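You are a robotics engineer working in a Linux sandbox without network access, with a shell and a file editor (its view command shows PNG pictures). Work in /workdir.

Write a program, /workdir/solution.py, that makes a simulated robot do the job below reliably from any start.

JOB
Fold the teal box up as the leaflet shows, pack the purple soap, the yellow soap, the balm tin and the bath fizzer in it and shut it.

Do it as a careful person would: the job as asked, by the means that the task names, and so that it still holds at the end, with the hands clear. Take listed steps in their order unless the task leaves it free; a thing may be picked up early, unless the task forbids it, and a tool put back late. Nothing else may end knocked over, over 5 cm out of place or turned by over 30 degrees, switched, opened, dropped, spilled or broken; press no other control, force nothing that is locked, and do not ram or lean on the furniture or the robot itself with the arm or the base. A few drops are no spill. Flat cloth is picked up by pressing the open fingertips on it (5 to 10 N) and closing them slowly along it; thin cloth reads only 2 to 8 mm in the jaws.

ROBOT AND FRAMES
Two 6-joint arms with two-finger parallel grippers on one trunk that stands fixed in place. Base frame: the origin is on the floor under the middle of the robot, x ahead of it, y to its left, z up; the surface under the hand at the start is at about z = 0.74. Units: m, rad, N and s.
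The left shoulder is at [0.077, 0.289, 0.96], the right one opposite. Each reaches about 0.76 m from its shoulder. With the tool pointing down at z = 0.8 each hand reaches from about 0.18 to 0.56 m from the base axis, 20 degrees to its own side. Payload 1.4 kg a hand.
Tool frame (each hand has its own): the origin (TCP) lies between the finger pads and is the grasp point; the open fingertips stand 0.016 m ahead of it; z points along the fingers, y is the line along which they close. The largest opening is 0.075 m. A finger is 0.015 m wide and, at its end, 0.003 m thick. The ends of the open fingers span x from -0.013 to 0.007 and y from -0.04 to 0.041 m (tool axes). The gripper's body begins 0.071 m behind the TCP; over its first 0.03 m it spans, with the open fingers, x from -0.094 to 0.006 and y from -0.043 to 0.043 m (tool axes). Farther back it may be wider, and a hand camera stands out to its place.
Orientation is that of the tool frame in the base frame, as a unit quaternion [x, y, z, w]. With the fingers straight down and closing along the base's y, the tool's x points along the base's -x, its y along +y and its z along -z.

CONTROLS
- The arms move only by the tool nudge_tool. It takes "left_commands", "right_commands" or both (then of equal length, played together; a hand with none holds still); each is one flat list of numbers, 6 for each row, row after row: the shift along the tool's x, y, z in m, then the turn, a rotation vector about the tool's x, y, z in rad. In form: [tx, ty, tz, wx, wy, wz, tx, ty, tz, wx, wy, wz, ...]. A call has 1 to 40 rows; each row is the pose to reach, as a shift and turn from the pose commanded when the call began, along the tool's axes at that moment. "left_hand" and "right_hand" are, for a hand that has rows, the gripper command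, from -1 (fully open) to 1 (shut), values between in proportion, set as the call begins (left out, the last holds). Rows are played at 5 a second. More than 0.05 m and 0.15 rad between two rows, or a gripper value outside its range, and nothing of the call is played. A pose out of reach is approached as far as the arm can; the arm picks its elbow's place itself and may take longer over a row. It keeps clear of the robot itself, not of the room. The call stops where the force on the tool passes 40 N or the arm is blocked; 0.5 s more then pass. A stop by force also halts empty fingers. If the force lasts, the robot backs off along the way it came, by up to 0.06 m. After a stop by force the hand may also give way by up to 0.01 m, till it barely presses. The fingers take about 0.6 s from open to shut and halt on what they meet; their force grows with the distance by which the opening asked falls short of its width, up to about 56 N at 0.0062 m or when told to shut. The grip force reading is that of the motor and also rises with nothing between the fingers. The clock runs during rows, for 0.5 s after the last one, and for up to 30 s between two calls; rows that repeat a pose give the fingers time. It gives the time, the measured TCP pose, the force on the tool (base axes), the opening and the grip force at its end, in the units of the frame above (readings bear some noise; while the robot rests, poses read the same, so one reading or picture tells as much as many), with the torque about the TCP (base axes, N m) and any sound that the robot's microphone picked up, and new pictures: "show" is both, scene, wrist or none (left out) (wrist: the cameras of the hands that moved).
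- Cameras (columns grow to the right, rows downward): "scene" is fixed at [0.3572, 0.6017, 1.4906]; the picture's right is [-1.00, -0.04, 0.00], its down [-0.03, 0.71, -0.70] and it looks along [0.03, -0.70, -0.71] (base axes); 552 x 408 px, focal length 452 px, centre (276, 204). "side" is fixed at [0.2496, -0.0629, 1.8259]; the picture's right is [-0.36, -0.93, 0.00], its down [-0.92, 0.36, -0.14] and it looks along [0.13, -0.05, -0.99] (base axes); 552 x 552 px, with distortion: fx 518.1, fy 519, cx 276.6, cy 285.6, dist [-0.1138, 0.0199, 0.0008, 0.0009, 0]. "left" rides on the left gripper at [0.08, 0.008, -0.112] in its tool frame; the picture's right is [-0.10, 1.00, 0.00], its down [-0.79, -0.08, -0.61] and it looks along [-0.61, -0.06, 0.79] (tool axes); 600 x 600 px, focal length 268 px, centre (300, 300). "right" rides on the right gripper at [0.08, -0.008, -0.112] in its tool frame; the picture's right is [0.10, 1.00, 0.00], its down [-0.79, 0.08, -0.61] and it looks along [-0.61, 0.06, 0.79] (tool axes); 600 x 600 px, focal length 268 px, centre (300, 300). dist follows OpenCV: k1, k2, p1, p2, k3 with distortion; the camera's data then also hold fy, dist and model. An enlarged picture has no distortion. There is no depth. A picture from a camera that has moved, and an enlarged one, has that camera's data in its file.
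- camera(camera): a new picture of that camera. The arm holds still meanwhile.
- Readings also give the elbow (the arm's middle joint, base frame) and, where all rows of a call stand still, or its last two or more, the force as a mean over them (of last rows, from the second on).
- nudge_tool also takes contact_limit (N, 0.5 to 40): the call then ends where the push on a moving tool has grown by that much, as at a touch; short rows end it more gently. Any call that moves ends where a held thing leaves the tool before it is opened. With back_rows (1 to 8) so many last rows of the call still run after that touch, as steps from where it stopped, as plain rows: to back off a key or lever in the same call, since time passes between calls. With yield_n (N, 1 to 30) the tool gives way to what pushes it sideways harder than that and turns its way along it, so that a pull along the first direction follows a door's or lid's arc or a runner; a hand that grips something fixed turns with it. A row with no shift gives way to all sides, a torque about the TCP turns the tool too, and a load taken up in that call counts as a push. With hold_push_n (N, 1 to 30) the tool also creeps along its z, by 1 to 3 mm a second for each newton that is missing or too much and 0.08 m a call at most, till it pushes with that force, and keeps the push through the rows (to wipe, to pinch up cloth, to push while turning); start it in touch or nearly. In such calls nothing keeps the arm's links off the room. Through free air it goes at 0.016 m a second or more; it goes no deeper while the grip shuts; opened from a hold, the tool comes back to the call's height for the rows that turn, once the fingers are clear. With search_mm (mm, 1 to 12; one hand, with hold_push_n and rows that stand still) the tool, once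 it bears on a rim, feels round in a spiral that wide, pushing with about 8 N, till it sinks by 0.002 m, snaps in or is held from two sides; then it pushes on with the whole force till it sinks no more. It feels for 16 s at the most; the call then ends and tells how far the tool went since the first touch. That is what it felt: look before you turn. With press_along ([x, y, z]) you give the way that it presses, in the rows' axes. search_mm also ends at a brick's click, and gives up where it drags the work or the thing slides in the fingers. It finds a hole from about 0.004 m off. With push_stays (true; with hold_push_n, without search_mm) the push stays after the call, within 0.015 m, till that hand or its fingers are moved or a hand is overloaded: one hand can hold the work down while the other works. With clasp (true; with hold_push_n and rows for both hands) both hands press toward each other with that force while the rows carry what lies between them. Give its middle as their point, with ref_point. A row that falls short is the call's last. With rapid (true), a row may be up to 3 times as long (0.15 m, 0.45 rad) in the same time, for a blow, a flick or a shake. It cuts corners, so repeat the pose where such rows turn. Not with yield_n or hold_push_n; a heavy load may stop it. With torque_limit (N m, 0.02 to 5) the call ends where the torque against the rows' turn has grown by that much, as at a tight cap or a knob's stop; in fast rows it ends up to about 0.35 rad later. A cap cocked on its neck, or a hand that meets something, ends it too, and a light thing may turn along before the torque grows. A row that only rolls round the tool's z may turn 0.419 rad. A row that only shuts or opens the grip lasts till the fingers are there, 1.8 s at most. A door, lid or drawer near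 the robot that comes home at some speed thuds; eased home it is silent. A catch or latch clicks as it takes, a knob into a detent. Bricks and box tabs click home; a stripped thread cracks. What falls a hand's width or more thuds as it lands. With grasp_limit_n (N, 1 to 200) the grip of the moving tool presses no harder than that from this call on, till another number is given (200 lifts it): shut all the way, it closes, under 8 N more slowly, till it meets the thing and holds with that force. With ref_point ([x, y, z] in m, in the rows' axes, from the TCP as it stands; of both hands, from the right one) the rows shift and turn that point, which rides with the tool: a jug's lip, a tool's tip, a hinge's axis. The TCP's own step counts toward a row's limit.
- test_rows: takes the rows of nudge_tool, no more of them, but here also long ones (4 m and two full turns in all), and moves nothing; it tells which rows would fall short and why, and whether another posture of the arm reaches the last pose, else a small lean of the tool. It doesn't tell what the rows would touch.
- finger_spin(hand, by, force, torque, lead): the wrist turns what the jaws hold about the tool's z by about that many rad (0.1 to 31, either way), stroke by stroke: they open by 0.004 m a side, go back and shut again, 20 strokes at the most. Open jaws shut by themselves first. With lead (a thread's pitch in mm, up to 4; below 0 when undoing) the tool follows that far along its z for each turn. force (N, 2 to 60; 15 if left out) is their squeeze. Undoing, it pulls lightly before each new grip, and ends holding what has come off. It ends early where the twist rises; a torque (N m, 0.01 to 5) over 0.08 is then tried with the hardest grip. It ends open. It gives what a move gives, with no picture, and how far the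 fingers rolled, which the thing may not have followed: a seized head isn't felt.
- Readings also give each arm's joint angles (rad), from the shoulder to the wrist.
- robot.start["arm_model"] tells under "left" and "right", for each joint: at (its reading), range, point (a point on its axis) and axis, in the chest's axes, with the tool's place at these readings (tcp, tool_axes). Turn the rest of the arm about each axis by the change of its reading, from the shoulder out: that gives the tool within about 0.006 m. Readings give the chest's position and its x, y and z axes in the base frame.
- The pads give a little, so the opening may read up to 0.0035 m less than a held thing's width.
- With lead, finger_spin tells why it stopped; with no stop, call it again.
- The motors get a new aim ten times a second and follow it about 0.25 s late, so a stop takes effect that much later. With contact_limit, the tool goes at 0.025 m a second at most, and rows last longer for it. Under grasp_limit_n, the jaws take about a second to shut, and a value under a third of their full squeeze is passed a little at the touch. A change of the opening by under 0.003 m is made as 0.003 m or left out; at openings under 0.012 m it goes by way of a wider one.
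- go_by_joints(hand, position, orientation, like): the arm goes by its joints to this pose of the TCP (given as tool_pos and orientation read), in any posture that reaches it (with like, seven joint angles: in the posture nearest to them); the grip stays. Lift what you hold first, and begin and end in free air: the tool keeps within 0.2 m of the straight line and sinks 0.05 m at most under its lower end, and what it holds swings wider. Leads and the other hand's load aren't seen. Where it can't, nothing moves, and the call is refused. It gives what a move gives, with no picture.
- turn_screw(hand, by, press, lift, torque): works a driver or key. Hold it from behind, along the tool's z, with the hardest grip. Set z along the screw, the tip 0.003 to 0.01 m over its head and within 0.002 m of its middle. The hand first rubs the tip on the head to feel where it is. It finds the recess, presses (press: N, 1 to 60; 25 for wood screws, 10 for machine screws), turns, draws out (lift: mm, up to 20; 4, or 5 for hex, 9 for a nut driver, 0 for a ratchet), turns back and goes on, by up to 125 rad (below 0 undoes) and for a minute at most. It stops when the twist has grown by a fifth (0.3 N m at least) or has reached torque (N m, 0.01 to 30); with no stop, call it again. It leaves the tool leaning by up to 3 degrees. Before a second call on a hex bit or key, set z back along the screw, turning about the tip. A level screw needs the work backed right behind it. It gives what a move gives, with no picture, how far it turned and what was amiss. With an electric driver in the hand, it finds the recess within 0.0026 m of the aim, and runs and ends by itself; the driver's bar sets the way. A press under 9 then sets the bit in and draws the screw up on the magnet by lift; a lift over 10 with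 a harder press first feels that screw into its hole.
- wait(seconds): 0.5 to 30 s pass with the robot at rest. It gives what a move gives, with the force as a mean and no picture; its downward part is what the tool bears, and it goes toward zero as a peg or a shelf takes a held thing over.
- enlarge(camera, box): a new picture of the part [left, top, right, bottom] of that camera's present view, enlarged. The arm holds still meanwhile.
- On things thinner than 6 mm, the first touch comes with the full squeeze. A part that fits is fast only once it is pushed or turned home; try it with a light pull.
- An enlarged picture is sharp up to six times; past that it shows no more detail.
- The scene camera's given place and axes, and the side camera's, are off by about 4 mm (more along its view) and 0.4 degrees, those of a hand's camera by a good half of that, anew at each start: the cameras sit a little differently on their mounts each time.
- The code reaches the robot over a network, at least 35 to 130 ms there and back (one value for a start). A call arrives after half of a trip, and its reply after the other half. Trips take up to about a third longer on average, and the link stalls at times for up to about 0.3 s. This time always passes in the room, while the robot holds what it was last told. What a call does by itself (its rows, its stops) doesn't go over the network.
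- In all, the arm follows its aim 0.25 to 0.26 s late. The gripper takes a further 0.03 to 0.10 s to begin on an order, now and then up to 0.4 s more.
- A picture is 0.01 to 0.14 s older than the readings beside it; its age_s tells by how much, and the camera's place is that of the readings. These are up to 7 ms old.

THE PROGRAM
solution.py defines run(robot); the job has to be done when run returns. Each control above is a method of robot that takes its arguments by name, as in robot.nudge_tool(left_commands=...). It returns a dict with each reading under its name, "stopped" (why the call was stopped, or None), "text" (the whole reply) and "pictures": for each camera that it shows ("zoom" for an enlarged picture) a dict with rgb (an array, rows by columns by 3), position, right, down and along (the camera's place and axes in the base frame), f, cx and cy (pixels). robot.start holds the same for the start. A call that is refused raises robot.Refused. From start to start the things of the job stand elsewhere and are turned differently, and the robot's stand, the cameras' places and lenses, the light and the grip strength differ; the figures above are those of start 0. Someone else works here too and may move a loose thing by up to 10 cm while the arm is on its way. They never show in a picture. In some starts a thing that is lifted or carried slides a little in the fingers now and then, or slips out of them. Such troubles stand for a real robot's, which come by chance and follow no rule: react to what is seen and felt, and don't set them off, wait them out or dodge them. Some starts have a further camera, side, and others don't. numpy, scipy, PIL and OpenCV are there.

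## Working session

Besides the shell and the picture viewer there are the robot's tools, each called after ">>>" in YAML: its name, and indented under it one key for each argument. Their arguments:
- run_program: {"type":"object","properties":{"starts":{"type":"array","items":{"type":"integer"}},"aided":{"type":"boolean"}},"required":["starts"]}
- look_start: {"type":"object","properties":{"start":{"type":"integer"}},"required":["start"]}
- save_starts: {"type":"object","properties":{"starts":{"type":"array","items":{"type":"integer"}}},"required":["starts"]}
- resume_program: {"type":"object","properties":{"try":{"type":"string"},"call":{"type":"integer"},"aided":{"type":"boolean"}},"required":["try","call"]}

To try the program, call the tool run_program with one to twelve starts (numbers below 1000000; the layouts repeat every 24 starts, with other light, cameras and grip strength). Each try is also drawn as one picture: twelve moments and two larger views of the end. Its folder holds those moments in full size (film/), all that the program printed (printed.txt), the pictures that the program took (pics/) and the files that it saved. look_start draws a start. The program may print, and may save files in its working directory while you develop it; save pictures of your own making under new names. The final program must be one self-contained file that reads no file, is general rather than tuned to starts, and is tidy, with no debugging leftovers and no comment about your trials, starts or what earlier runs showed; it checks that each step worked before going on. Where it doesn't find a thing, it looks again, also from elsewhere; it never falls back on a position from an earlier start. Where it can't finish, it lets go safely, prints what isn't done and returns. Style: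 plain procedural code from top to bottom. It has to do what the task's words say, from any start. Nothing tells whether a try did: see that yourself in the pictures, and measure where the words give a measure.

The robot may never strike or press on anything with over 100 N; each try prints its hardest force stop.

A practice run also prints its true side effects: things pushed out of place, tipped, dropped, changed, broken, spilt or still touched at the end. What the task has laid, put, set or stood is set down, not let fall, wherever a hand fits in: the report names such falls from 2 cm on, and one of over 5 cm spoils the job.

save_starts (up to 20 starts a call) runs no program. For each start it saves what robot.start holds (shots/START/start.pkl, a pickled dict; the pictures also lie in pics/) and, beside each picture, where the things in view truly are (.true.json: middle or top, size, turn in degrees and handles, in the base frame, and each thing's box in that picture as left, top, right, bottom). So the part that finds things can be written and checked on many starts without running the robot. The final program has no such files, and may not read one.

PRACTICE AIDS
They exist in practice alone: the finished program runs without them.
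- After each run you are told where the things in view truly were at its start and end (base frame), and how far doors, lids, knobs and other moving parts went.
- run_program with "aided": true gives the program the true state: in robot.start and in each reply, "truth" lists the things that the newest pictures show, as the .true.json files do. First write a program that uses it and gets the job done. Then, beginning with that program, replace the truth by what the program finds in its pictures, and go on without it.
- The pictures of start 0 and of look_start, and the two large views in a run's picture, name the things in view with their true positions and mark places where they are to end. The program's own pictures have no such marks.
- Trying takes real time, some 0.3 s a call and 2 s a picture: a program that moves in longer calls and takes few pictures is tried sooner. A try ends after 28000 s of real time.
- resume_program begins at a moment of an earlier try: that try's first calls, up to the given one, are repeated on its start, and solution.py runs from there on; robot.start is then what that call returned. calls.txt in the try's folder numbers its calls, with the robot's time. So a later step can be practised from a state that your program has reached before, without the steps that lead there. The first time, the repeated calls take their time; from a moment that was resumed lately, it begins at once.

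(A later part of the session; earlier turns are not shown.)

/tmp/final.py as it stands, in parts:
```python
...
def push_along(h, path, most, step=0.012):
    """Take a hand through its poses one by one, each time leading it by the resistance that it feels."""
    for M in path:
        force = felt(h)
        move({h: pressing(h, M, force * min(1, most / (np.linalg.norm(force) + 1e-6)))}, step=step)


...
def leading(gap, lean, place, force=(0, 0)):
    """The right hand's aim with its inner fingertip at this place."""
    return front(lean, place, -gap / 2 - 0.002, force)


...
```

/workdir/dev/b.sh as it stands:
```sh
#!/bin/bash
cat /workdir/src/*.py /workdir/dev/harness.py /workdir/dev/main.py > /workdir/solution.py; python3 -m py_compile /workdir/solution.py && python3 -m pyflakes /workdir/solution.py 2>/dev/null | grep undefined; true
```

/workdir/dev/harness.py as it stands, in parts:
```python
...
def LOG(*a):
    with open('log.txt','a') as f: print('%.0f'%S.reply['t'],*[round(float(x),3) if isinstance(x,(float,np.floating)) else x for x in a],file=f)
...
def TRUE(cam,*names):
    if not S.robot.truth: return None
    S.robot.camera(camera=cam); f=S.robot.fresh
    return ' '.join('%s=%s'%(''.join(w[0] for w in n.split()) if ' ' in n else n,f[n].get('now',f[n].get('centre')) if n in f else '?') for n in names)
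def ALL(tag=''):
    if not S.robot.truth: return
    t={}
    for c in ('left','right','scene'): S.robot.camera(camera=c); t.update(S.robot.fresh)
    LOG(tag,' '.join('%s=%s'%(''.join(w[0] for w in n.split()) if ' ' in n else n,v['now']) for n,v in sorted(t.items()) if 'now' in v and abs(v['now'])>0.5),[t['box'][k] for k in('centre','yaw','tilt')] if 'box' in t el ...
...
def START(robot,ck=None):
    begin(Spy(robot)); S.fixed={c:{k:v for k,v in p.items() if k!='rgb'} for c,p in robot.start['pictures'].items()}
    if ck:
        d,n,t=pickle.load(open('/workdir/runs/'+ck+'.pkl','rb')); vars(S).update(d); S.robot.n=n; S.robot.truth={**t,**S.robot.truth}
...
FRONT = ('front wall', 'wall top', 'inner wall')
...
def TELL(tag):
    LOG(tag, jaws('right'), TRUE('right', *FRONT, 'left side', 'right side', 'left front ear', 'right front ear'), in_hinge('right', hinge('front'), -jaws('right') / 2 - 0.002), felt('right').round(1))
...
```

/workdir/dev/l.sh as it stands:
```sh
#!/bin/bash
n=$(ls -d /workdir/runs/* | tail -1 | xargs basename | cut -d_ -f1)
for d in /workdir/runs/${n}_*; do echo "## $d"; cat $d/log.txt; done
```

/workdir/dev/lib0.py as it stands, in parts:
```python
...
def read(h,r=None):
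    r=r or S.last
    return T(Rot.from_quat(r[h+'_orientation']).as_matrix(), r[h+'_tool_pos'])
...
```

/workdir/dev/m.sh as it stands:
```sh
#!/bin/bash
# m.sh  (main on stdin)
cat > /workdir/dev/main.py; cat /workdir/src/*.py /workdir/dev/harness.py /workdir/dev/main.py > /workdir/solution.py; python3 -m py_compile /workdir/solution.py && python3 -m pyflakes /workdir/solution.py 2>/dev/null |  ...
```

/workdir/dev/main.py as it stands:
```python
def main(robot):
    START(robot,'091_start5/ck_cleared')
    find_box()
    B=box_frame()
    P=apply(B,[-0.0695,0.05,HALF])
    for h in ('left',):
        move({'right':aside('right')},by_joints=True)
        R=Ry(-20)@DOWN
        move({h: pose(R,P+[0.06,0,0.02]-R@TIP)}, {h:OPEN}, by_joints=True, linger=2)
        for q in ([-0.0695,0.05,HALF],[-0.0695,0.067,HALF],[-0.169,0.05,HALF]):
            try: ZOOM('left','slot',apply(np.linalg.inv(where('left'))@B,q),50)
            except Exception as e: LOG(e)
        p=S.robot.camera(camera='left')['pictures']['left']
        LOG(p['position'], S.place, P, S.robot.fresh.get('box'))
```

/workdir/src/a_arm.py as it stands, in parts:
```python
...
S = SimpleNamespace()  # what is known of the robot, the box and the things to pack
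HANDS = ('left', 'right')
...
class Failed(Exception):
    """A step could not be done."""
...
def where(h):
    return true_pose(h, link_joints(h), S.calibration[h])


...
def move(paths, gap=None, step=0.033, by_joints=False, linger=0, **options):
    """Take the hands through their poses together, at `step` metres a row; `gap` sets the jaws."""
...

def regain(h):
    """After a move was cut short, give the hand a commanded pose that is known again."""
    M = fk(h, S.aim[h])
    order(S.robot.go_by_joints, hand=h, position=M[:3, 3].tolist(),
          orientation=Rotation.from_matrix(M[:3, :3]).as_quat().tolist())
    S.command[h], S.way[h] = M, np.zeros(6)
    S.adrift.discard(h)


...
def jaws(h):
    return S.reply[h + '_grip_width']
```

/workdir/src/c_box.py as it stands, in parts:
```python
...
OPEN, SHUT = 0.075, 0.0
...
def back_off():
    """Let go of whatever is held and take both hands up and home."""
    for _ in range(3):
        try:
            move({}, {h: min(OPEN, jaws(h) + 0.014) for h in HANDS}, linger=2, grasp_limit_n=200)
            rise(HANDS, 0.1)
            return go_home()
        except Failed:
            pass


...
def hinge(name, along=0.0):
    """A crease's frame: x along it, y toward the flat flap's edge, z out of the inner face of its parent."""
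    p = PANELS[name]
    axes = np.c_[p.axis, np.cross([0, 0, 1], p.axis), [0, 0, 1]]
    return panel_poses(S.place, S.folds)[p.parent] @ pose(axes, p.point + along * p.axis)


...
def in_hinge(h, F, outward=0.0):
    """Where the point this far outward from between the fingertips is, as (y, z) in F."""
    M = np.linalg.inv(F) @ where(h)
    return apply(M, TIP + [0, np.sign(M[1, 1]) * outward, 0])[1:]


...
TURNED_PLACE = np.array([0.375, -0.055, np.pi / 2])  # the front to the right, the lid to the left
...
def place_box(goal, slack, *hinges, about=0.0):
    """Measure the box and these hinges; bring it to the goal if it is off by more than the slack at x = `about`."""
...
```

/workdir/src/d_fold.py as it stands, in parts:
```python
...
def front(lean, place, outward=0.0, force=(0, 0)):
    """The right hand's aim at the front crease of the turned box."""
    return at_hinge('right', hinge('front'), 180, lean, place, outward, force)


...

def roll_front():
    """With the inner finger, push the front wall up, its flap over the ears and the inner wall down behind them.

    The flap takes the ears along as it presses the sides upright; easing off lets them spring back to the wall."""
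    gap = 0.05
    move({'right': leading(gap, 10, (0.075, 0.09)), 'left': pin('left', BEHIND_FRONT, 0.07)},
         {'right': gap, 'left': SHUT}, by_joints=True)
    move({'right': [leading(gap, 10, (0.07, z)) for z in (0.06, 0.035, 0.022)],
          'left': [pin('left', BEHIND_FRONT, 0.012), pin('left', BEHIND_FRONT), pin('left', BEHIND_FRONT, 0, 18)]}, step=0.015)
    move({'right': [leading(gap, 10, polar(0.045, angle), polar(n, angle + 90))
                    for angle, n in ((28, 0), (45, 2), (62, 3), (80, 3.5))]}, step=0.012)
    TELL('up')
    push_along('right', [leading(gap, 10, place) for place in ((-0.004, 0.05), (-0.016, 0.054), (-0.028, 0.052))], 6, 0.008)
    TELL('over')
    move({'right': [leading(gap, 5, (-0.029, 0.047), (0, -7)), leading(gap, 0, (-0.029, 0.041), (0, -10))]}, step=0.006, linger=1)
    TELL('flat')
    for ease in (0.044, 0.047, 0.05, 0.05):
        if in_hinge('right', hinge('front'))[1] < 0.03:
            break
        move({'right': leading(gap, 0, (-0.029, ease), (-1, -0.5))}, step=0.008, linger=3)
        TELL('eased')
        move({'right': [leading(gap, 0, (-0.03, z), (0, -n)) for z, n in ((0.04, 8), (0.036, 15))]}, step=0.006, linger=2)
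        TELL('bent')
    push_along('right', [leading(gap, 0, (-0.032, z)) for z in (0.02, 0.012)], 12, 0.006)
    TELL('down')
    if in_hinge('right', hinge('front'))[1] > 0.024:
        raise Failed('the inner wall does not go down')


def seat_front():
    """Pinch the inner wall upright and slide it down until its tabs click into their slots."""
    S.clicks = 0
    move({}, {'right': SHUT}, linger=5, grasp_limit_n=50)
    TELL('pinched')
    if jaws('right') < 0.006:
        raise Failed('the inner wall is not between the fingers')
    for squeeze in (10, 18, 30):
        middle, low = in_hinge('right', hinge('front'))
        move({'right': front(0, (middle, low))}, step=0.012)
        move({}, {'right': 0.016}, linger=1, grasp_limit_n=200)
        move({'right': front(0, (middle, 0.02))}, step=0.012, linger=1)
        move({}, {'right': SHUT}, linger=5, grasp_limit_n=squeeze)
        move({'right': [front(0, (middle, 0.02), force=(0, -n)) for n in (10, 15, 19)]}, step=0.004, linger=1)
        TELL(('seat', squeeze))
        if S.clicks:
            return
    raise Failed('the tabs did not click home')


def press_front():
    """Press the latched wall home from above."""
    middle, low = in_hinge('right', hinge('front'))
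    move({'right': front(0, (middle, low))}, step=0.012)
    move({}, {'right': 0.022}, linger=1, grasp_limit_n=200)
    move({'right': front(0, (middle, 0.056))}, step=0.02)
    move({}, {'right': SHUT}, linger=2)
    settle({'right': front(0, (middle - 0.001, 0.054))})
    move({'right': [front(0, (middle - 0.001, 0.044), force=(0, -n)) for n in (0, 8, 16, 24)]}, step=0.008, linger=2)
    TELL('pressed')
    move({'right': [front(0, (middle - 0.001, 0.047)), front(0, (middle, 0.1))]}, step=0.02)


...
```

>>> resume_program:
  try: "091_start5"
  call: 94
  aided: true

```text
start 5: the program ran to its end; ended at 141 s after 12 calls; force stops 0; side effects: none; picture: runs/093_start5/film.png
truly, at the start (base frame, m): teal box middle [0.311, 0.036, 0.741], turned -113.0 degrees; purple soap middle [0.261, 0.307, 0.751], turned -16.0 degrees; teal box inside top [0.313, 0.036, 0.743], turned -113.0 degrees; yellow soap middle [0.245, -0.38, 0.751], turned 60.0 degrees; balm tin middle [0.509, 0.145, 0.75], turned 39.0 degrees; bath fizzer middle [0.232, -0.254, 0.752], turned 128.0 degrees; teal box right lid wing middle [0.449, -0.135, 0.741], turned to 0.0 degrees (shut 90.0, open 0.0); teal box right back ear middle [0.357, -0.106, 0.741], turned to 0.0 degrees (shut 90.0, open 0.0); teal box front wall middle [0.221, 0.075, 0.741], turned to -0.0 degrees (shut 90.0, open 0.0); teal box wall top middle [0.198, 0.085, 0.741], turned to -0.0 degrees (shut 90.0, open 0.0); teal box right side middle [0.267, -0.068, 0.741], turned to 0.0 degrees (shut 90.0, open 0.0); teal box inner wall middle [0.176, 0.095, 0.741], turned to 0.0 degrees (shut 90.0, open 0.0); teal box left front ear middle [0.264, 0.18, 0.741], turned to -0.0 degrees (shut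 90.0, open 0.0); teal box left side middle [0.356, 0.14, 0.741], turned to 0.0 degrees (shut 90.0, open 0.0); teal box lid middle [0.487, -0.039, 0.741], turned to 0.0 degrees (shut 90.0, open 0.0); teal box back wall middle [0.402, -0.002, 0.741], turned to -0.0 degrees (shut 90.0, open 0.0)
truly, at the end (base frame, m): teal box middle [0.311, 0.036, 0.741], turned -113.0 degrees; purple soap middle [0.302, 0.438, 0.751], turned 0.0 degrees; teal box inside top [0.313, 0.036, 0.743], turned -113.0 degrees; yellow soap middle [0.245, -0.38, 0.751], turned 60.0 degrees; balm tin middle [0.392, 0.434, 0.75], turned 150.0 degrees; bath fizzer middle [0.378, -0.372, 0.752], turned 49.0 degrees; teal box left side middle [0.356, 0.14, 0.741], turned to 0.0 degrees (shut 90.0, open 0.0); teal box left front ear middle [0.264, 0.18, 0.741], turned to -0.0 degrees (shut 90.0, open 0.0); teal box front wall middle [0.221, 0.075, 0.741], turned to -0.0 degrees (shut 90.0, open 0.0); teal box wall top middle [0.198, 0.085, 0.741], turned to -0.0 degrees (shut 90.0, open 0.0); teal box left back ear middle [0.446, 0.102, 0.741], turned to 0.0 degrees (shut 90.0, open 0.0); teal box back wall middle [0.402, -0.002, 0.741], turned to -0.0 degrees (shut 90.0, open 0.0); teal box inner wall middle [0.176, 0.095, 0.741], turned to 0.0 degrees (shut 90.0, open 0.0); teal box right side middle [0.267, -0.068, 0.741], turned to 0.0 degrees (shut 90.0, open 0.0); teal box right front ear middle [0.175, -0.028, 0.741], turned to -0.0 degrees (shut 90.0, open 0.0); teal box right back ear middle [0.357, -0.106, 0.741], turned to 0.0 degrees (shut 90.0, open 0.0)
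truly, parts that move: teal box right lid wing turns from 90 (shut) to 0 (open) degrees: 0 at the start, 0 to 0 on the way, 0 at the end; teal box right back ear turns from 90 (shut) to 0 (open) degrees: 0 at the start, 0 to 0 on the way, 0 at the end; teal box front wall turns from 90 (shut) to 0 (open) degrees: -0 at the start, -0 to -0 on the way, -0 at the end; teal box wall top turns from 90 (shut) to 0 (open) degrees: -0 at the start, -0 to -0 on the way, -0 at the end; teal box right side turns from 90 (shut) to 0 (open) degrees: 0 at the start, 0 to 0 on the way, 0 at the end; teal box inner wall turns from 90 (shut) to 0 (open) degrees: 0 at the start, 0 to 0 on the way, 0 at the end; teal box left front ear turns from 90 (shut) to 0 (open) degrees: -0 at the start, -0 to -0 on the way, -0 at the end; teal box left side turns from 90 (shut) to 0 (open) degrees: 0 at the start, 0 to 0 on the way, 0 at the end
```

```bash
cd /workdir; cat runs/093_start5/log.txt; ls runs/093_start5; python3 -c "
import cv2,glob,numpy as np
ims=[cv2.resize(cv2.imread(f),(500,500)) for f in sorted(glob.glob('runs/093_start5/snap*.png'))]
cv2.imwrite('/tmp/s.png',np.hstack(ims))"
```

```text
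136 found [ 0.3119  0.0371 -0.3896] {}
140 -682 is not a number from 0 to 600
140 [0.2024 0.1139 0.856 ] [ 0.3119  0.0371 -0.3896] [0.2666 0.1098 0.7427] {'name': 'teal box', 'centre': [0.311, 0.036, 0.741], 'size': [0.183, 0.153, 0.003], 'yaw': -113.0, 'tilt': 0, 'foot_top_z': [0.74, 0.743]}
calls.txt
film
film.png
log.txt
pics
printed.txt
snap01_slot.png
snap02_slot.png
solution.py
```

View /tmp/s.png

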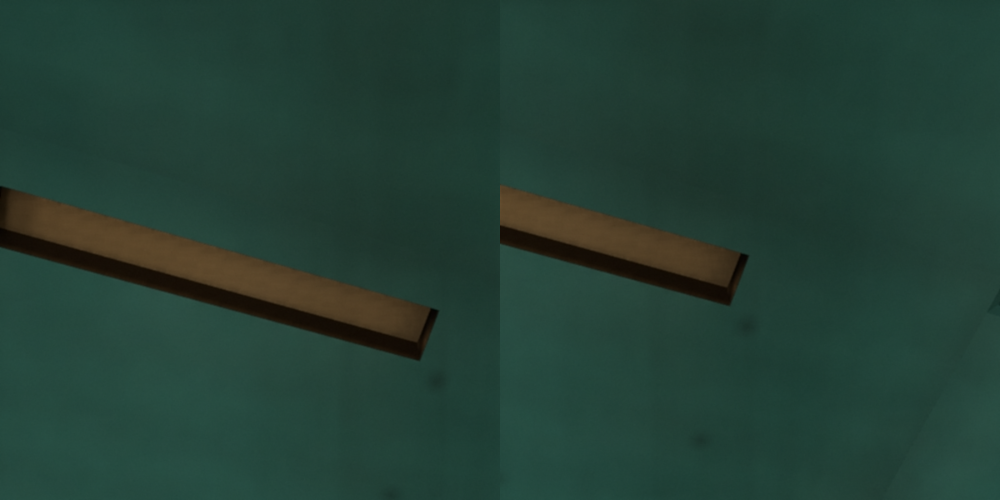

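```bash
cd /workdir; cat >> dev/harness.py <<'EOF'
def AUTO(robot):
    import glob
    r=robot.start; best=[]
    for f in glob.glob('/workdir/runs/*/log.txt'):
        if int(f.split('/')[-2][:3])<91: continue
        for l in open(f):
            w=l.split()
            if '== checkpoint' in l and abs(float(w[0])-r['t'])<0.6:
                ck=f.split('/')[-2]+'/ck_'+w[3]; d=pickle.load(open('/workdir/runs/'+ck+'.pkl','rb'))[0]
                best.append((np.linalg.norm(d['at']-np.r_[r['left_tool_pos'],r['right_tool_pos']]) if 'at' in d else 1e-3+sum(np.linalg.norm(d['command'][h][:3,3]-r[h+'_tool_pos']) for h in HANDS),ck))
    START(robot,min(best)[1]); LOG('## from',sorted(best)[:3])
_CHECK=CHECK
def CHECK(name):
    S.at=np.r_[S.reply['left_tool_pos'],S.reply['right_tool_pos']]; _CHECK(name)
EOF
python3 - <<'EOF'
import re
p='/workdir/src/d_fold.py'; s=open(p).read()
a=s.index('def seat_front'); b=s.index('def press_front')
s=s[:a]+'''def pinch_front():
    """Close the fingers on the double wall, rising a little so that the tabs can ride over the base."""
    for _ in range(4):
        middle = in_hinge('right', hinge('front'))[0]
        move({'right': front(0, (middle, 0.018))}, {'right': max(0.017, jaws('right') + 0.004)}, step=0.012, grasp_limit_n=200)
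        move({'right': front(0, (-0.005, 0.018), force=(0, 3))}, {'right': SHUT}, step=0.005, linger=5, grasp_limit_n=50)
        TELL('pinched')
        if jaws('right') < 0.006:
            raise Failed('the inner wall is not between the fingers')
        if jaws('right') < 0.0105:
            return
    raise Failed('the inner wall does not come upright')


def seat_front():
    """Push down on the pinched wall, squeezing less and less until the fingers slide and take its tabs into their slots."""
    for push in (20, 24, 27):
        pinch_front()
        middle, high = in_hinge('right', hinge('front'))
        for squeeze in (30, 21, 15, 10, 7, 5):
            move({'right': front(0, (middle, high), force=(0, -push))}, {'right': SHUT}, step=0.004, linger=2, grasp_limit_n=squeeze)
            TELL(('seat', push, squeeze, S.reply['right_finger_force']))
            if S.clicks or in_hinge('right', hinge('front'))[1] < high - 0.008:
                break
        relax('right')
        if S.clicks:
            return


'''+s[b:]
s=s.replace('''    middle, low = in_hinge('right', hinge('front'))
    move({'right': front(0, (middle, low))}, step=0.012)
    move({}, {'right': 0.022}''','''    middle = in_hinge('right', hinge('front'))[0]
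    move({}, {'right': 0.022}''')
s=s.replace('''    roll_front()
    seat_front()
''','''    roll_front()
    S.clicks = 0
    seat_front()
''')
open(p,'w').write(s)
p='/workdir/src/a_arm.py'; s=open(p).read()
s=s.replace('''def regain(h):''','''def relax(*hands):
    """Stop pushing: aim at where the hands are."""
    move({h: where(h) for h in hands}, step=0.012)


def regain(h):''')
open(p,'w').write(s)
p='/workdir/src/c_box.py'; s=open(p).read()
s=s.replace('''        try:
            move({}, {h: min(OPEN''','''        try:
            relax(*HANDS)
            move({}, {h: min(OPEN''')
open(p,'w').write(s)
EOF
dev/m.sh <<'EOF'
def main(robot):
    AUTO(robot)
    place_box(TURNED_PLACE, 0.025, 'front', 'top', 'inner')
    S.folds.update(front=50, top=52, inner=25)
    roll_front()
    S.clicks = 0
    CHECK('rolled')
    seat_front()
    press_front()
    ALL('end')
EOF
```

```text
(no output)
```

>>> resume_program:
  try: "091_start5"
  call: 301
  aided: true

```text
start 5: the program crashed; ended at 455 s after 0 calls; force stops 0; side effects: none; picture: runs/094_start5/film.png
truly, at the start (base frame, m): teal box middle [0.311, 0.036, 0.741], turned -113.0 degrees; purple soap middle [0.261, 0.307, 0.751], turned -16.0 degrees; teal box inside top [0.313, 0.036, 0.743], turned -113.0 degrees; yellow soap middle [0.245, -0.38, 0.751], turned 60.0 degrees; balm tin middle [0.509, 0.145, 0.75], turned 39.0 degrees; bath fizzer middle [0.232, -0.254, 0.752], turned 128.0 degrees; teal box right lid wing middle [0.449, -0.135, 0.741], turned to 0.0 degrees (shut 90.0, open 0.0); teal box right back ear middle [0.357, -0.106, 0.741], turned to 0.0 degrees (shut 90.0, open 0.0); teal box front wall middle [0.221, 0.075, 0.741], turned to -0.0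 degrees (shut 90.0, open 0.0); teal box wall top middle [0.198, 0.085, 0.741], turned to -0.0 degrees (shut 90.0, open 0.0); teal box right side middle [0.267, -0.068, 0.741], turned to 0.0 degrees (shut 90.0, open 0.0); teal box inner wall middle [0.176, 0.095, 0.741], turned to 0.0 degrees (shut 90.0, open 0.0); teal box left front ear middle [0.264, 0.18, 0.741], turned to -0.0 degrees (shut 90.0, open 0.0); teal box left side middle [0.356, 0.14, 0.741], turned to 0.0 degrees (shut 90.0, open 0.0); teal box lid middle [0.487, -0.039, 0.741], turned to 0.0 degrees (shut 90.0, open 0.0); teal box back wall middle [0.402, -0.002, 0.741], turned to -0.0 degrees (shut 90.0, open 0.0)
truly, at the end (base frame, m): teal box middle [0.372, -0.061, 0.742], turned 0.0 degrees; purple soap middle [0.302, 0.438, 0.751], turned 0.0 degrees; teal box inside top [0.372, -0.06, 0.743], turned 0.0 degrees; yellow soap middle [0.245, -0.38, 0.751], turned 60.0 degrees; balm tin middle [0.392, 0.434, 0.75], turned 150.0 degrees; bath fizzer middle [0.378, -0.372, 0.752], turned 49.0 degrees; teal box left front ear middle [0.304, -0.138, 0.768], turned to 84.3 degrees (shut 90.0, open 0.0); teal box inner wall middle [0.373, -0.189, 0.78], turned to 1.4 degrees (shut 90.0, open 0.0); teal box left side middle [0.276, -0.062, 0.763], turned to 79.3 degrees (shut 90.0, open 0.0); teal box left lid wing middle [0.267, 0.132, 0.742], turned to 0.3 degrees (shut 90.0, open 0.0); teal box wall top middle [0.373, -0.181, 0.757], turned to 53.0 degrees (shut 90.0, open 0.0); teal box front wall middle [0.373, -0.159, 0.748], turned to 16.5 degrees (shut 90.0, open 0.0); teal box lid middle [0.37, 0.13, 0.741], turned to -0.0 degrees (shut 90.0, open 0.0); teal box left back ear middle [0.299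, 0.015, 0.767], turned to 80.5 degrees (shut 90.0, open 0.0); teal box lid flap middle [0.37, 0.218, 0.742], turned to 0.2 degrees (shut 90.0, open 0.0); teal box right front ear middle [0.441, -0.134, 0.767], turned to 89.9 degrees (shut 90.0, open 0.0)
truly, parts that move: teal box right lid wing turns from 90 (shut) to 0 (open) degrees: 0 at the start, 0 to 0 on the way, 0 at the end; teal box right back ear turns from 90 (shut) to 0 (open) degrees: 0 at the start, 0 to 0 on the way, 0 at the end; teal box front wall turns from 90 (shut) to 0 (open) degrees: -0 at the start, -0 to 16.5 on the way, 16.5 at the end; teal box wall top turns from 90 (shut) to 0 (open) degrees: -0 at the start, -0 to 53 on the way, 53 at the end; teal box right side turns from 90 (shut) to 0 (open) degrees: 0 at the start, 0 to 0 on the way, 0 at the end; teal box inner wall turns from 90 (shut) to 0 (open) degrees: 0 at the start, 0 to 1.4 on the way, 1.4 at the end; teal box left front ear turns from 90 (shut) to 0 (open) degrees: -0 at the start, -0 to 84.3 on the way, 84.3 at the end; teal box left side turns from 90 (shut) to 0 (open) degrees: 0 at the start, 0 to 79.3 on the way, 79.3 at the end
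Traceback (most recent call last):
  File "solution.py", line 1578, in run
    try: main(robot)
         ~~~~^^^^^^^
  File "solution.py", line 1623, in main
    AUTO(robot)
    ~~~~^^^^^^^
  File "solution.py", line 1618, in AUTO
    START(robot,min(best)[1]); LOG('## from',sorted(best)[:3])
                ~~~^^^^^^
ValueError: min() iterable argument is empty

During handling of the above exception, another exception occurred:

Traceback (most recent call last):
  File "solution.py", line 1579, in run
    except Exception: LOG(traceback.format_exc()[-900:])
                      ~~~^^^^^^^^^^^^^^^^^^^^^^^^^^^^^^^
  File "solution.py", line 1535, in LOG
    with open('log.txt','a') as f: print('%.0f'%S.reply['t'],*[round(float(x),3) if isinstance(x,(float,np.floating)) else x for x in a],file=f)
                                                ^^^^^^^
AttributeError: 'types.SimpleNamespace' object has no attribute 'reply'
```

>>> resume_program:
  try: "091_start2"
  call: 269
  aided: true

```text
start 2: the program crashed; ended at 428 s after 0 calls; force stops 0; side effects: none; picture: runs/095_start2/film.png
truly, at the start (base frame, m): teal box middle [0.337, 0.037, 0.741], turned -92.0 degrees; purple soap middle [0.291, 0.367, 0.751], turned -171.0 degrees; teal box inside top [0.339, 0.037, 0.743], turned -92.0 degrees; yellow soap middle [0.244, -0.247, 0.751], turned -47.0 degrees; balm tin middle [0.493, 0.247, 0.75], turned -131.0 degrees; bath fizzer middle [0.365, -0.213, 0.752], turned -140.0 degrees; teal box right side middle [0.334, -0.076, 0.741], turned to 0.0 degrees (shut 90.0, open 0.0); teal box right front ear middle [0.234, -0.073, 0.741], turned to -0.0 degrees (shut 90.0, open 0.0); teal box right back ear middle [0.431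, -0.078, 0.741], turned to 0.0 degrees (shut 90.0, open 0.0); teal box front wall middle [0.239, 0.04, 0.741], turned to -0.0 degrees (shut 90.0, open 0.0); teal box left side middle [0.34, 0.15, 0.741], turned to 0.0 degrees (shut 90.0, open 0.0); teal box back wall middle [0.435, 0.034, 0.741], turned to -0.0 degrees (shut 90.0, open 0.0); teal box wall top middle [0.214, 0.041, 0.741], turned to -0.0 degrees (shut 90.0, open 0.0); teal box left front ear middle [0.24, 0.153, 0.741], turned to -0.0 degrees (shut 90.0, open 0.0); teal box inner wall middle [0.19, 0.041, 0.741], turned to 0.0 degrees (shut 90.0, open 0.0); teal box left back ear middle [0.438, 0.147, 0.741], turned to 0.0 degrees (shut 90.0, open 0.0)
truly, at the end (base frame, m): teal box middle [0.386, -0.051, 0.742], turned 4.0 degrees; purple soap middle [0.289, 0.448, 0.751], turned -178.0 degrees; teal box inside top [0.386, -0.049, 0.743], turned 4.0 degrees; yellow soap middle [0.301, -0.362, 0.751], turned 2.0 degrees; balm tin middle [0.383, 0.452, 0.75], turned -99.0 degrees; bath fizzer middle [0.399, -0.361, 0.752], turned -168.0 degrees; teal box left front ear middle [0.321, -0.13, 0.768], turned to 86.2 degrees (shut 90.0, open 0.0); teal box inner wall middle [0.394, -0.177, 0.781], turned to 1.5 degrees (shut 90.0, open 0.0); teal box left side middle [0.29, -0.057, 0.763], turned to 78.5 degrees (shut 90.0, open 0.0); teal box left lid wing middle [0.271, 0.137, 0.742], turned to 0.2 degrees (shut 90.0, open 0.0); teal box wall top middle [0.393, -0.169, 0.758], turned to 52.4 degrees (shut 90.0, open 0.0); teal box lid middle [0.374, 0.14, 0.741], turned to -0.0 degrees (shut 90.0, open 0.0); teal box front wall middle [0.392, -0.148, 0.748], turned to 17.2 degrees (shut 90.0, open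 0.0); teal box left back ear middle [0.309, 0.021, 0.767], turned to 81.6 degrees (shut 90.0, open 0.0); teal box lid flap middle [0.368, 0.229, 0.742], turned to 0.0 degrees (shut 90.0, open 0.0); teal box right front ear middle [0.459, -0.121, 0.767], turned to 87.7 degrees (shut 90.0, open 0.0)
truly, parts that move: teal box right side turns from 90 (shut) to 0 (open) degrees: 0 at the start, 0 to 134.7 on the way, 79.8 at the end; teal box right front ear turns from 90 (shut) to 0 (open) degrees: -0 at the start, -0.9 to 152.4 on the way, 87.7 at the end; teal box right back ear turns from 90 (shut) to 0 (open) degrees: 0 at the start, -0.9 to 146.4 on the way, 84.3 at the end; teal box front wall turns from 90 (shut) to 0 (open) degrees: -0 at the start, -0 to 51.8 on the way, 17.2 at the end; teal box left side turns from 90 (shut) to 0 (open) degrees: 0 at the start, 0 to 135.6 on the way, 78.5 at the end; teal box back wall turns from 90 (shut) to 0 (open) degrees: -0 at the start, -1.1 to 0.3 on the way, -0 at the end; teal box wall top turns from 90 (shut) to 0 (open) degrees: -0 at the start, -0 to 92.8 on the way, 52.4 at the end; teal box left front ear turns from 90 (shut) to 0 (open) degrees: -0 at the start, -2.5 to 150.1 on the way, 86.2 at the end
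Traceback (most recent call last):
  File "solution.py", line 1578, in run
    try: main(robot)
         ~~~~^^^^^^^
  File "solution.py", line 1623, in main
    AUTO(robot)
    ~~~~^^^^^^^
  File "solution.py", line 1618, in AUTO
    START(robot,min(best)[1]); LOG('## from',sorted(best)[:3])
                ~~~^^^^^^
ValueError: min() iterable argument is empty

During handling of the above exception, another exception occurred:

Traceback (most recent call last):
  File "solution.py", line 1579, in run
    except Exception: LOG(traceback.format_exc()[-900:])
                      ~~~^^^^^^^^^^^^^^^^^^^^^^^^^^^^^^^
  File "solution.py", line 1535, in LOG
    with open('log.txt','a') as f: print('%.0f'%S.reply['t'],*[round(float(x),3) if isinstance(x,(float,np.floating)) else x for x in a],file=f)
                                                ^^^^^^^
AttributeError: 'types.SimpleNamespace' object has no attribute 'reply'
```

```bash
cd /workdir; sed -i "s/abs(float(w\[0\])-r\['t'\])<0.6/abs(float(w[0])-r['t'])<2/" dev/harness.py; dev/b.sh; grep -c "'t'\])<2" solution.py
```

```text
1
```

>>> resume_program:
  try: "091_start5"
  call: 301
  aided: true

```text
start 5: the program ran to its end; ended at 526 s after 67 calls; force stops 0; side effects: gift box is still touched; picture: runs/096_start5/film.png
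truly, at the start (base frame, m): teal box middle [0.311, 0.036, 0.741], turned -113.0 degrees; purple soap middle [0.261, 0.307, 0.751], turned -16.0 degrees; teal box inside top [0.313, 0.036, 0.743], turned -113.0 degrees; yellow soap middle [0.245, -0.38, 0.751], turned 60.0 degrees; balm tin middle [0.509, 0.145, 0.75], turned 39.0 degrees; bath fizzer middle [0.232, -0.254, 0.752], turned 128.0 degrees; teal box right lid wing middle [0.449, -0.135, 0.741], turned to 0.0 degrees (shut 90.0, open 0.0); teal box right back ear middle [0.357, -0.106, 0.741], turned to 0.0 degrees (shut 90.0, open 0.0); teal box front wall middle [0.221, 0.075, 0.741], turned to -0.0 degrees (shut 90.0, open 0.0); teal box wall top middle [0.198, 0.085, 0.741], turned to -0.0 degrees (shut 90.0, open 0.0); teal box right side middle [0.267, -0.068, 0.741], turned to 0.0 degrees (shut 90.0, open 0.0); teal box inner wall middle [0.176, 0.095, 0.741], turned to 0.0 degrees (shut 90.0, open 0.0); teal box left front ear middle [0.264, 0.18, 0.741], turned to -0.0 degrees (shut 90.0, open 0.0); teal box left side middle [0.356, 0.14, 0.741], turned to 0.0 degrees (shut 90.0, open 0.0); teal box lid middle [0.487, -0.039, 0.741], turned to 0.0 degrees (shut 90.0, open 0.0); teal box back wall middle [0.402, -0.002, 0.741], turned to -0.0 degrees (shut 90.0, open 0.0)
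truly, at the end (base frame, m): teal box middle [0.372, -0.061, 0.741], turned 1.0 degrees; purple soap middle [0.302, 0.438, 0.751], turned 0.0 degrees; teal box inside top [0.372, -0.06, 0.743], turned 1.0 degrees; yellow soap middle [0.245, -0.38, 0.751], turned 60.0 degrees; balm tin middle [0.392, 0.434, 0.75], turned 150.0 degrees; bath fizzer middle [0.378, -0.372, 0.752], turned 49.0 degrees; teal box back wall middle [0.371, 0.037, 0.742], turned to 0.0 degrees (shut 90.0, open 0.0); teal box left back ear middle [0.303, 0.015, 0.763], turned to 80.5 degrees (shut 90.0, open 0.0); teal box wall top middle [0.373, -0.135, 0.785], turned to 90.5 degrees (shut 90.0, open 0.0); teal box right back ear middle [0.439, 0.015, 0.763], turned to 85.1 degrees (shut 90.0, open 0.0); teal box left side middle [0.28, -0.062, 0.763], turned to 89.2 degrees (shut 90.0, open 0.0); teal box inner wall middle [0.373, -0.131, 0.763], turned to 88.5 degrees (shut 90.0, open 0.0); teal box front wall middle [0.373, -0.138, 0.763], turned to 89.3 degrees (shut 90.0, open 0.0); teal box right side middle [0.464, -0.06, 0.763], turned to 89.2 degrees (shut 90.0, open 0.0); teal box right front ear middle [0.438, -0.134, 0.763], turned to 89.5 degrees (shut 90.0, open 0.0); teal box left front ear middle [0.308, -0.136, 0.763], turned to 89.5 degrees (shut 90.0, open 0.0)
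truly, parts that move: teal box right lid wing turns from 90 (shut) to 0 (open) degrees: 0 at the start, 0 to 0 on the way, 0 at the end; teal box right back ear turns from 90 (shut) to 0 (open) degrees: 0 at the start, 0 to 85.1 on the way, 85.1 at the end; teal box front wall turns from 90 (shut) to 0 (open) degrees: -0 at the start, -0 to 91.3 on the way, 89.3 at the end; teal box wall top turns from 90 (shut) to 0 (open) degrees: -0 at the start, -0 to 97.5 on the way, 90.5 at the end; teal box right side turns from 90 (shut) to 0 (open) degrees: 0 at the start, 0 to 91.9 on the way, 89.2 at the end; teal box inner wall turns from 90 (shut) to 0 (open) degrees: 0 at the start, 0 to 110.9 on the way, 88.5 at the end; teal box left front ear turns from 90 (shut) to 0 (open) degrees: -0 at the start, -0 to 108.1 on the way, 89.5 at the end; teal box left side turns from 90 (shut) to 0 (open) degrees: 0 at the start, 0 to 91.8 on the way, 89.2 at the end
```

```bash
cd /workdir; dev/l.sh | cut -c1-200
```

```text
## /workdir/runs/096_start5
455 ## from [(np.float64(0.010941035393620097), '091_start5/ck_crease_top')]
456 found [ 0.3814 -0.0615  1.6021] {'front': 16, 'top': 46, 'inner': 12}
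464 up 0.05 fw=70.1 wt=64.1 iw=1.8 ls=79.2 rs=79.9 lfe=84.5 rfe=89.9 [0.0075 0.0451] [0.1 3.5 0. ]
467 over 0.05 fw=90.2 wt=63.4 iw=2.6 ls=80.6 rs=81.1 lfe=103.5 rfe=102.6 [-0.0308  0.0561] [ 0.1  2.3 -1.2]
471 flat 0.05 fw=91.3 wt=90.1 iw=8.8 ls=91.8 rs=91.8 lfe=108.1 rfe=108.0 [-0.0332  0.0385] [-0.4 -1.7 -9. ]
473 eased 0.05 fw=90.6 wt=79.9 iw=5.5 ls=88.5 rs=87.1 lfe=91.6 rfe=101.1 [-0.034   0.0465] [-0.1  0.  -1.3]
476 bent 0.05 fw=90.1 wt=95.0 iw=25.6 ls=89.9 rs=91.9 lfe=90.4 rfe=95.9 [-0.0296  0.0302] [ -1.   -1.6 -12.5]
479 eased 0.05 fw=81.2 wt=73.9 iw=22.9 ls=85.1 rs=85.1 lfe=88.3 rfe=88.3 [-0.0359  0.047 ] [ 0.3 -0.3 -0. ]
481 bent 0.05 fw=88.3 wt=97.5 iw=51.9 ls=90.0 rs=90.0 lfe=89.5 rfe=89.5 [-0.0289  0.0108] [-0.7 -2.6 -3.3]
483 down 0.05 fw=88.0 wt=96.5 iw=45.0 ls=90.0 rs=90.0 lfe=89.5 rfe=89.5 [-0.0332  0.0143] [-0.3 -3.1 -2.1]
483 == checkpoint rolled call 325
486 pinched 0.016 fw=88.8 wt=88.2 iw=73.3 ls=88.9 rs=88.9 lfe=89.5 rfe=89.5 [-0.0202  0.0208] [ 0.5 -1.2  1. ]
490 pinched 0.013 fw=89.9 wt=76.3 iw=90.8 ls=88.5 rs=88.3 lfe=89.8 rfe=90.3 [-0.0176  0.0222] [ 0.3 -1.   0.2]
493 pinched 0.009 fw=90.0 wt=69.2 iw=110.8 ls=88.1 rs=88.1 lfe=89.6 rfe=89.6 [-0.0131  0.0222] [ 0.1 -0.6  0.2]
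496 ('seat', 20, 30, 35.9) 0.009 fw=89.9 wt=70.7 iw=109.4 ls=88.2 rs=88.2 lfe=89.6 rfe=89.6 [-0.0118  0.0201] [ -0.9   0.4 -18.9]
498 ('seat', 20, 21, 36.1) 0.009 fw=89.9 wt=70.7 iw=109.4 ls=88.2 rs=88.2 lfe=89.6 rfe=89.6 [-0.0118  0.0201] [ -0.9   0.4 -18.9]
499 ('seat', 20, 15, 36.2) 0.009 fw=89.9 wt=70.7 iw=109.4 ls=88.2 rs=88.2 lfe=89.6 rfe=89.6 [-0.0118  0.0201] [ -0.9   0.4 -18.9]
500 ('seat', 20, 10, 36.1) 0.009 fw=89.9 wt=70.8 iw=109.4 ls=88.2 rs=88.2 lfe=89.6 rfe=89.6 [-0.0117  0.0201] [ -0.9   0.4 -18.9]
501 ('seat', 20, 7, 36.1) 0.009 fw=89.9 wt=70.8 iw=109.3 ls=88.2 rs=88.2 lfe=89.6 rfe=89.6 [-0.0117  0.0201] [ -0.9   0.4 -18.9]
503 ('seat', 20, 5, 36.4) 0.009 fw=89.9 wt=70.8 iw=109.3 ls=88.2 rs=88.2 lfe=89.6 rfe=89.6 [-0.0117  0.0201] [ -0.9   0.4 -18.9]
507 pinched 0.009 fw=90.0 wt=69.2 iw=110.9 ls=88.1 rs=88.1 lfe=89.6 rfe=89.6 [-0.0131  0.0222] [ 0.  -0.1  1. ]
511 ('seat', 24, 30, 28.9) 0.009 fw=90.0 wt=69.9 iw=110.1 ls=88.1 rs=88.1 lfe=89.6 rfe=89.6 [-0.0113  0.0194] [ -1.1   0.5 -22.3]
512 ('seat', 24, 21, 24.1) 0.009 fw=90.0 wt=79.8 iw=100.7 ls=88.6 rs=88.6 lfe=89.6 rfe=89.6 [-0.0118  0.0187] [ -1.1   0.6 -21.9]
512 !! heard: click, click
514 ('seat', 24, 15, 17.6) 0.009 fw=90.0 wt=79.9 iw=100.6 ls=88.6 rs=88.6 lfe=89.6 rfe=89.6 [-0.0115  0.0175] [ -1.1   0.5 -21.4]
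524 pressed 0.0 fw=89.6 wt=90.4 iw=88.6 ls=89.1 rs=89.1 lfe=89.6 rfe=89.6 [-0.0092  0.0415] [ -0.8   0.4 -22.5]
526 end fw=89.3 iw=88.5 lbe=80.5 lfe=89.5 ls=89.2 rbe=85.1 rfe=89.5 rs=89.2 wt=90.5 [[0.372, -0.061, 0.741], 1.0, 0]
```

```bash
cd /workdir; dev/m.sh <<'EOF'
def F(tag): LOG(tag, jaws('right'), S.reply['right_finger_force'], TRUE('right',*FRONT))
def main(robot):
    AUTO(robot)
    gap=0.05
    push_along('right', [leading(gap, 0, (-0.032, z)) for z in (0.006, 0.0)], 8, 0.006)
    TELL('low')
    move({'right': leading(gap, 0, (-0.031, 0), (-2,-8))}, step=0.006, linger=1)
    TELL('touch')
    z0 = in_hinge('right', hinge('front'))[1]
    move({'right': leading(gap, 0, (-0.029, z0+0.008), (-2,1))}, step=0.006, linger=1)
    TELL('risen')
    move({'right': front(0, (-0.005, z0+0.008))}, {'right': SHUT}, linger=5, grasp_limit_n=50)
    TELL('pinched'); F('50')
    LOG(S.reply['text'][-400:])
    for n in (17,17,10):
        move({}, {'right': SHUT}, linger=5, grasp_limit_n=n); F(('limit',n))
    for g in (0.006,0.007,0.008,0.009,0.0125):
        move({}, {'right': SHUT}, linger=4, grasp_limit_n=200); F('shut')
        move({}, {'right': g}, linger=4); F(('gap',g))
    for n in (17,12,8):
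        move({}, {'right': SHUT}, linger=5, grasp_limit_n=n); F(('close limit',n))
        move({}, {'right': 0.0125}, linger=4, grasp_limit_n=200); F('open')
    for g in (0.008,0.007,0.006):
        move({}, {'right': g}, linger=4); F(('close gap',g))
        move({}, {'right': 0.0125}, linger=4, grasp_limit_n=200); F('open')
EOF
```

```text
(no output)
```

>>> resume_program:
  try: "096_start5"
  call: 325
  aided: true

```text
start 5: the program ran to its end; ended at 492 s after 11 calls; force stops 0; side effects: gift box is still touched; gift box front is still touched; gift box inner is still touched; picture: runs/097_start5/film.png
truly, at the start (base frame, m): teal box middle [0.311, 0.036, 0.741], turned -113.0 degrees; purple soap middle [0.261, 0.307, 0.751], turned -16.0 degrees; teal box inside top [0.313, 0.036, 0.743], turned -113.0 degrees; yellow soap middle [0.245, -0.38, 0.751], turned 60.0 degrees; balm tin middle [0.509, 0.145, 0.75], turned 39.0 degrees; bath fizzer middle [0.232, -0.254, 0.752], turned 128.0 degrees; teal box right lid wing middle [0.449, -0.135, 0.741], turned to 0.0 degrees (shut 90.0, open 0.0); teal box right back ear middle [0.357, -0.106, 0.741], turned to 0.0 degrees (shut 90.0, open 0.0); teal box front wall middle [0.221, 0.075, 0.741], turned to -0.0 degrees (shut 90.0, open 0.0); teal box wall top middle [0.198, 0.085, 0.741], turned to -0.0 degrees (shut 90.0, open 0.0); teal box right side middle [0.267, -0.068, 0.741], turned to 0.0 degrees (shut 90.0, open 0.0); teal box inner wall middle [0.176, 0.095, 0.741], turned to 0.0 degrees (shut 90.0, open 0.0); teal box left front ear middle [0.264, 0.18, 0.741], turned to -0.0 degrees (shut 90.0, open 0.0); teal box left side middle [0.356, 0.14, 0.741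], turned to 0.0 degrees (shut 90.0, open 0.0); teal box lid middle [0.487, -0.039, 0.741], turned to 0.0 degrees (shut 90.0, open 0.0); teal box back wall middle [0.402, -0.002, 0.741], turned to -0.0 degrees (shut 90.0, open 0.0)
truly, at the end (base frame, m): teal box middle [0.371, -0.052, 0.741], turned 1.0 degrees; purple soap middle [0.302, 0.438, 0.751], turned 0.0 degrees; teal box inside top [0.371, -0.051, 0.743], turned 1.0 degrees; yellow soap middle [0.245, -0.38, 0.751], turned 60.0 degrees; balm tin middle [0.392, 0.434, 0.75], turned 150.0 degrees; bath fizzer middle [0.378, -0.372, 0.752], turned 49.0 degrees; teal box front wall middle [0.373, -0.141, 0.76], turned to 56.2 degrees (shut 90.0, open 0.0); teal box wall top middle [0.373, -0.153, 0.781], turned to 38.8 degrees (shut 90.0, open 0.0); teal box inner wall middle [0.373, -0.141, 0.802], turned to 27.1 degrees (shut 90.0, open 0.0); teal box right front ear middle [0.442, -0.128, 0.767], turned to 82.5 degrees (shut 90.0, open 0.0); teal box back wall middle [0.369, 0.046, 0.741], turned to -0.0 degrees (shut 90.0, open 0.0); teal box left front ear middle [0.305, -0.13, 0.767], turned to 84.7 degrees (shut 90.0, open 0.0); teal box left back ear middle [0.298, 0.023, 0.766], turned to 80.4 degrees (shut 90.0, open 0.0); teal box left side middle [0.276, -0.054, 0.763], turned to 80.9 degrees (shut 90.0, open 0.0); teal box right back ear middle [0.441, 0.025, 0.767], turned to 85.0 degrees (shut 90.0, open 0.0); teal box right side middle [0.466, -0.05, 0.763], turned to 79.8 degrees (shut 90.0, open 0.0)
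truly, parts that move: teal box right lid wing turns from 90 (shut) to 0 (open) degrees: 0 at the start, 0 to 0 on the way, 0 at the end; teal box right back ear turns from 90 (shut) to 0 (open) degrees: 0 at the start, 0 to 85.1 on the way, 85 at the end; teal box front wall turns from 90 (shut) to 0 (open) degrees: -0 at the start, -0 to 91.3 on the way, 56.2 at the end; teal box wall top turns from 90 (shut) to 0 (open) degrees: -0 at the start, -0 to 97.5 on the way, 38.8 at the end; teal box right side turns from 90 (shut) to 0 (open) degrees: 0 at the start, 0 to 91.9 on the way, 79.8 at the end; teal box inner wall turns from 90 (shut) to 0 (open) degrees: 0 at the start, 0 to 74.1 on the way, 27.1 at the end; teal box left front ear turns from 90 (shut) to 0 (open) degrees: -0 at the start, -0 to 108.1 on the way, 84.7 at the end; teal box left side turns from 90 (shut) to 0 (open) degrees: 0 at the start, 0 to 91.8 on the way, 80.9 at the end
```

```bash
cd /workdir; dev/l.sh | cut -c1-200
```

```text
## /workdir/runs/097_start5
483 ## from [(np.float64(0.00026457513110643384), '096_start5/ck_rolled')]
485 low 0.05 fw=88.4 wt=97.0 iw=56.0 ls=90.0 rs=90.0 lfe=89.5 rfe=89.5 [-0.0291  0.0001] [-0.4 -2.3 -3.5]
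487 touch 0.05 fw=88.4 wt=97.0 iw=56.0 ls=90.0 rs=90.0 lfe=89.5 rfe=89.5 [-0.0316  0.    ] [-0.1  1.1 -8.1]
489 risen 0.05 fw=70.2 wt=56.5 iw=29.2 ls=81.2 rs=80.0 lfe=85.2 rfe=88.8 [-0.0417  0.0127] [ 0.6 -0.1 -0.9]
490 pinched 0.039 fw=63.4 wt=24.1 iw=74.1 ls=80.9 rs=80.0 lfe=84.9 rfe=88.8 [-0.0251  0.008 ] [ 0.1  0.4 -0.8]
490 50 0.039 54.8 fw=63.4 wt=24.1 iw=74.1
490 ht_mean force: [-2.8, -0.83, -0.3]
right_moment: [0.06, 0.16, -0.12]
right_grip_width: 0.0393
right_finger_force: 54.8
right_joint angles: [0.391, 0.757, 0.0, 1.674, 0.749, 1.534, 0.449]
right_elbow: [0.246, -0.223, 1.1519]
right joints allow a turn about the tool's z of: [1.571, -2.618]
chest position: [-0.0003, -0.0001, 0.96]
chest axes: [[1.0, 0.0, 0.0002], [0.0, 1.0, 0.0], [-0.0002, 0.0, 1.0]]
490 !!STOP 336 stopped in row 3 (right hand): the held thing left the tool; the commanded pose is now the measured one []
492 Traceback (most recent call last):
  File "solution.py", line 1578, in run
    try: main(robot)
         ~~~~^^^^^^^
  File "solution.py", line 1637, in main
    move({}, {'right': SHUT}, linger=5, grasp_limit_n=n); F(('limit',n))
    ~~~~^^^^^^^^^^^^^^^^^^^^^^^^^^^^^^^^^^^^^^^^^^^^^^^^
  File "solution.py", line 225, in move
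    play_rows({h: r + r[-1:] * linger for h, r in rows.items()}, gap, options)
    ~~~~~~~~~^^^^^^^^^^^^^^^^^^^^^^^^^^^^^^^^^^^^^^^^^^^^^^^^^^^^^^^^^^^^^^^^^
  File "solution.py", line 1589, in play_rows
    _play(rows, gap, options)
    ~~~~~^^^^^^^^^^^^^^^^^^^^
  File "solution.py", line 207, in play_rows
    raise Failed('a move was cut short')
<run_path>.Failed: a move was cut short
```

```bash
cd /workdir; sed -i 's/(-0.031, 0), (-2,-8)/(-0.029, 0), (2.5,-8)/; s/(-0.029, z0+0.008), (-2,1)/(-0.027, z0+0.007), (3,1)/; s/(-0.005, z0+0.008)/(-0.005, z0+0.007)/' dev/main.py; dev/b.sh
```

```text
(no output)
```

>>> resume_program:
  try: "096_start5"
  call: 325
  aided: true

```text
start 5: the program ran to its end; ended at 535 s after 60 calls; force stops 0; side effects: gift box is still touched; picture: runs/098_start5/film.png
truly, at the start (base frame, m): teal box middle [0.311, 0.036, 0.741], turned -113.0 degrees; purple soap middle [0.261, 0.307, 0.751], turned -16.0 degrees; teal box inside top [0.313, 0.036, 0.743], turned -113.0 degrees; yellow soap middle [0.245, -0.38, 0.751], turned 60.0 degrees; balm tin middle [0.509, 0.145, 0.75], turned 39.0 degrees; bath fizzer middle [0.232, -0.254, 0.752], turned 128.0 degrees; teal box right lid wing middle [0.449, -0.135, 0.741], turned to 0.0 degrees (shut 90.0, open 0.0); teal box right back ear middle [0.357, -0.106, 0.741], turned to 0.0 degrees (shut 90.0, open 0.0); teal box front wall middle [0.221, 0.075, 0.741], turned to -0.0 degrees (shut 90.0, open 0.0); teal box wall top middle [0.198, 0.085, 0.741], turned to -0.0 degrees (shut 90.0, open 0.0); teal box right side middle [0.267, -0.068, 0.741], turned to 0.0 degrees (shut 90.0, open 0.0); teal box inner wall middle [0.176, 0.095, 0.741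], turned to 0.0 degrees (shut 90.0, open 0.0); teal box left front ear middle [0.264, 0.18, 0.741], turned to -0.0 degrees (shut 90.0, open 0.0); teal box left side middle [0.356, 0.14, 0.741], turned to 0.0 degrees (shut 90.0, open 0.0); teal box lid middle [0.487, -0.039, 0.741], turned to 0.0 degrees (shut 90.0, open 0.0); teal box back wall middle [0.402, -0.002, 0.741], turned to -0.0 degrees (shut 90.0, open 0.0)
truly, at the end (base frame, m): teal box middle [0.373, -0.063, 0.741], turned 1.0 degrees; purple soap middle [0.302, 0.438, 0.751], turned 0.0 degrees; teal box inside top [0.373, -0.061, 0.743], turned 1.0 degrees; yellow soap middle [0.245, -0.38, 0.751], turned 60.0 degrees; balm tin middle [0.392, 0.434, 0.75], turned 150.0 degrees; bath fizzer middle [0.378, -0.372, 0.752], turned 49.0 degrees; teal box front wall middle [0.374, -0.14, 0.763], turned to 89.4 degrees (shut 90.0, open 0.0); teal box inner wall middle [0.373, -0.133, 0.765], turned to 99.3 degrees (shut 90.0, open 0.0); teal box wall top middle [0.373, -0.136, 0.785], turned to 79.5 degrees (shut 90.0, open 0.0); teal box back wall middle [0.371, 0.035, 0.742], turned to 0.1 degrees (shut 90.0, open 0.0); teal box left back ear middle [0.304, 0.014, 0.763], turned to 80.4 degrees (shut 90.0, open 0.0); teal box left front ear middle [0.309, -0.137, 0.764], turned to 89.5 degrees (shut 90.0, open 0.0); teal box right back ear middle [0.439, 0.013, 0.764], turned to 85.0 degrees (shut 90.0, open 0.0); teal box left side middle [0.281, -0.064, 0.763], turned to 88.5 degrees (shut 90.0, open 0.0); teal box right side middle [0.465, -0.062, 0.763], turned to 88.5 degrees (shut 90.0, open 0.0); teal box lid middle [0.37, 0.128, 0.742], turned to -0.1 degrees (shut 90.0, open 0.0)
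truly, parts that move: teal box right lid wing turns from 90 (shut) to 0 (open) degrees: 0 at the start, 0 to 0 on the way, 0 at the end; teal box right back ear turns from 90 (shut) to 0 (open) degrees: 0 at the start, 0 to 85.1 on the way, 85 at the end; teal box front wall turns from 90 (shut) to 0 (open) degrees: -0 at the start, -0 to 89.9 on the way, 89.4 at the end; teal box wall top turns from 90 (shut) to 0 (open) degrees: -0 at the start, -0 to 97.5 on the way, 79.5 at the end; teal box right side turns from 90 (shut) to 0 (open) degrees: 0 at the start, 0 to 90 on the way, 88.5 at the end; teal box inner wall turns from 90 (shut) to 0 (open) degrees: 0 at the start, 0 to 108.4 on the way, 99.3 at the end; teal box left front ear turns from 90 (shut) to 0 (open) degrees: -0 at the start, -0 to 89.7 on the way, 89.5 at the end; teal box left side turns from 90 (shut) to 0 (open) degrees: 0 at the start, 0 to 90 on the way, 88.5 at the end
```

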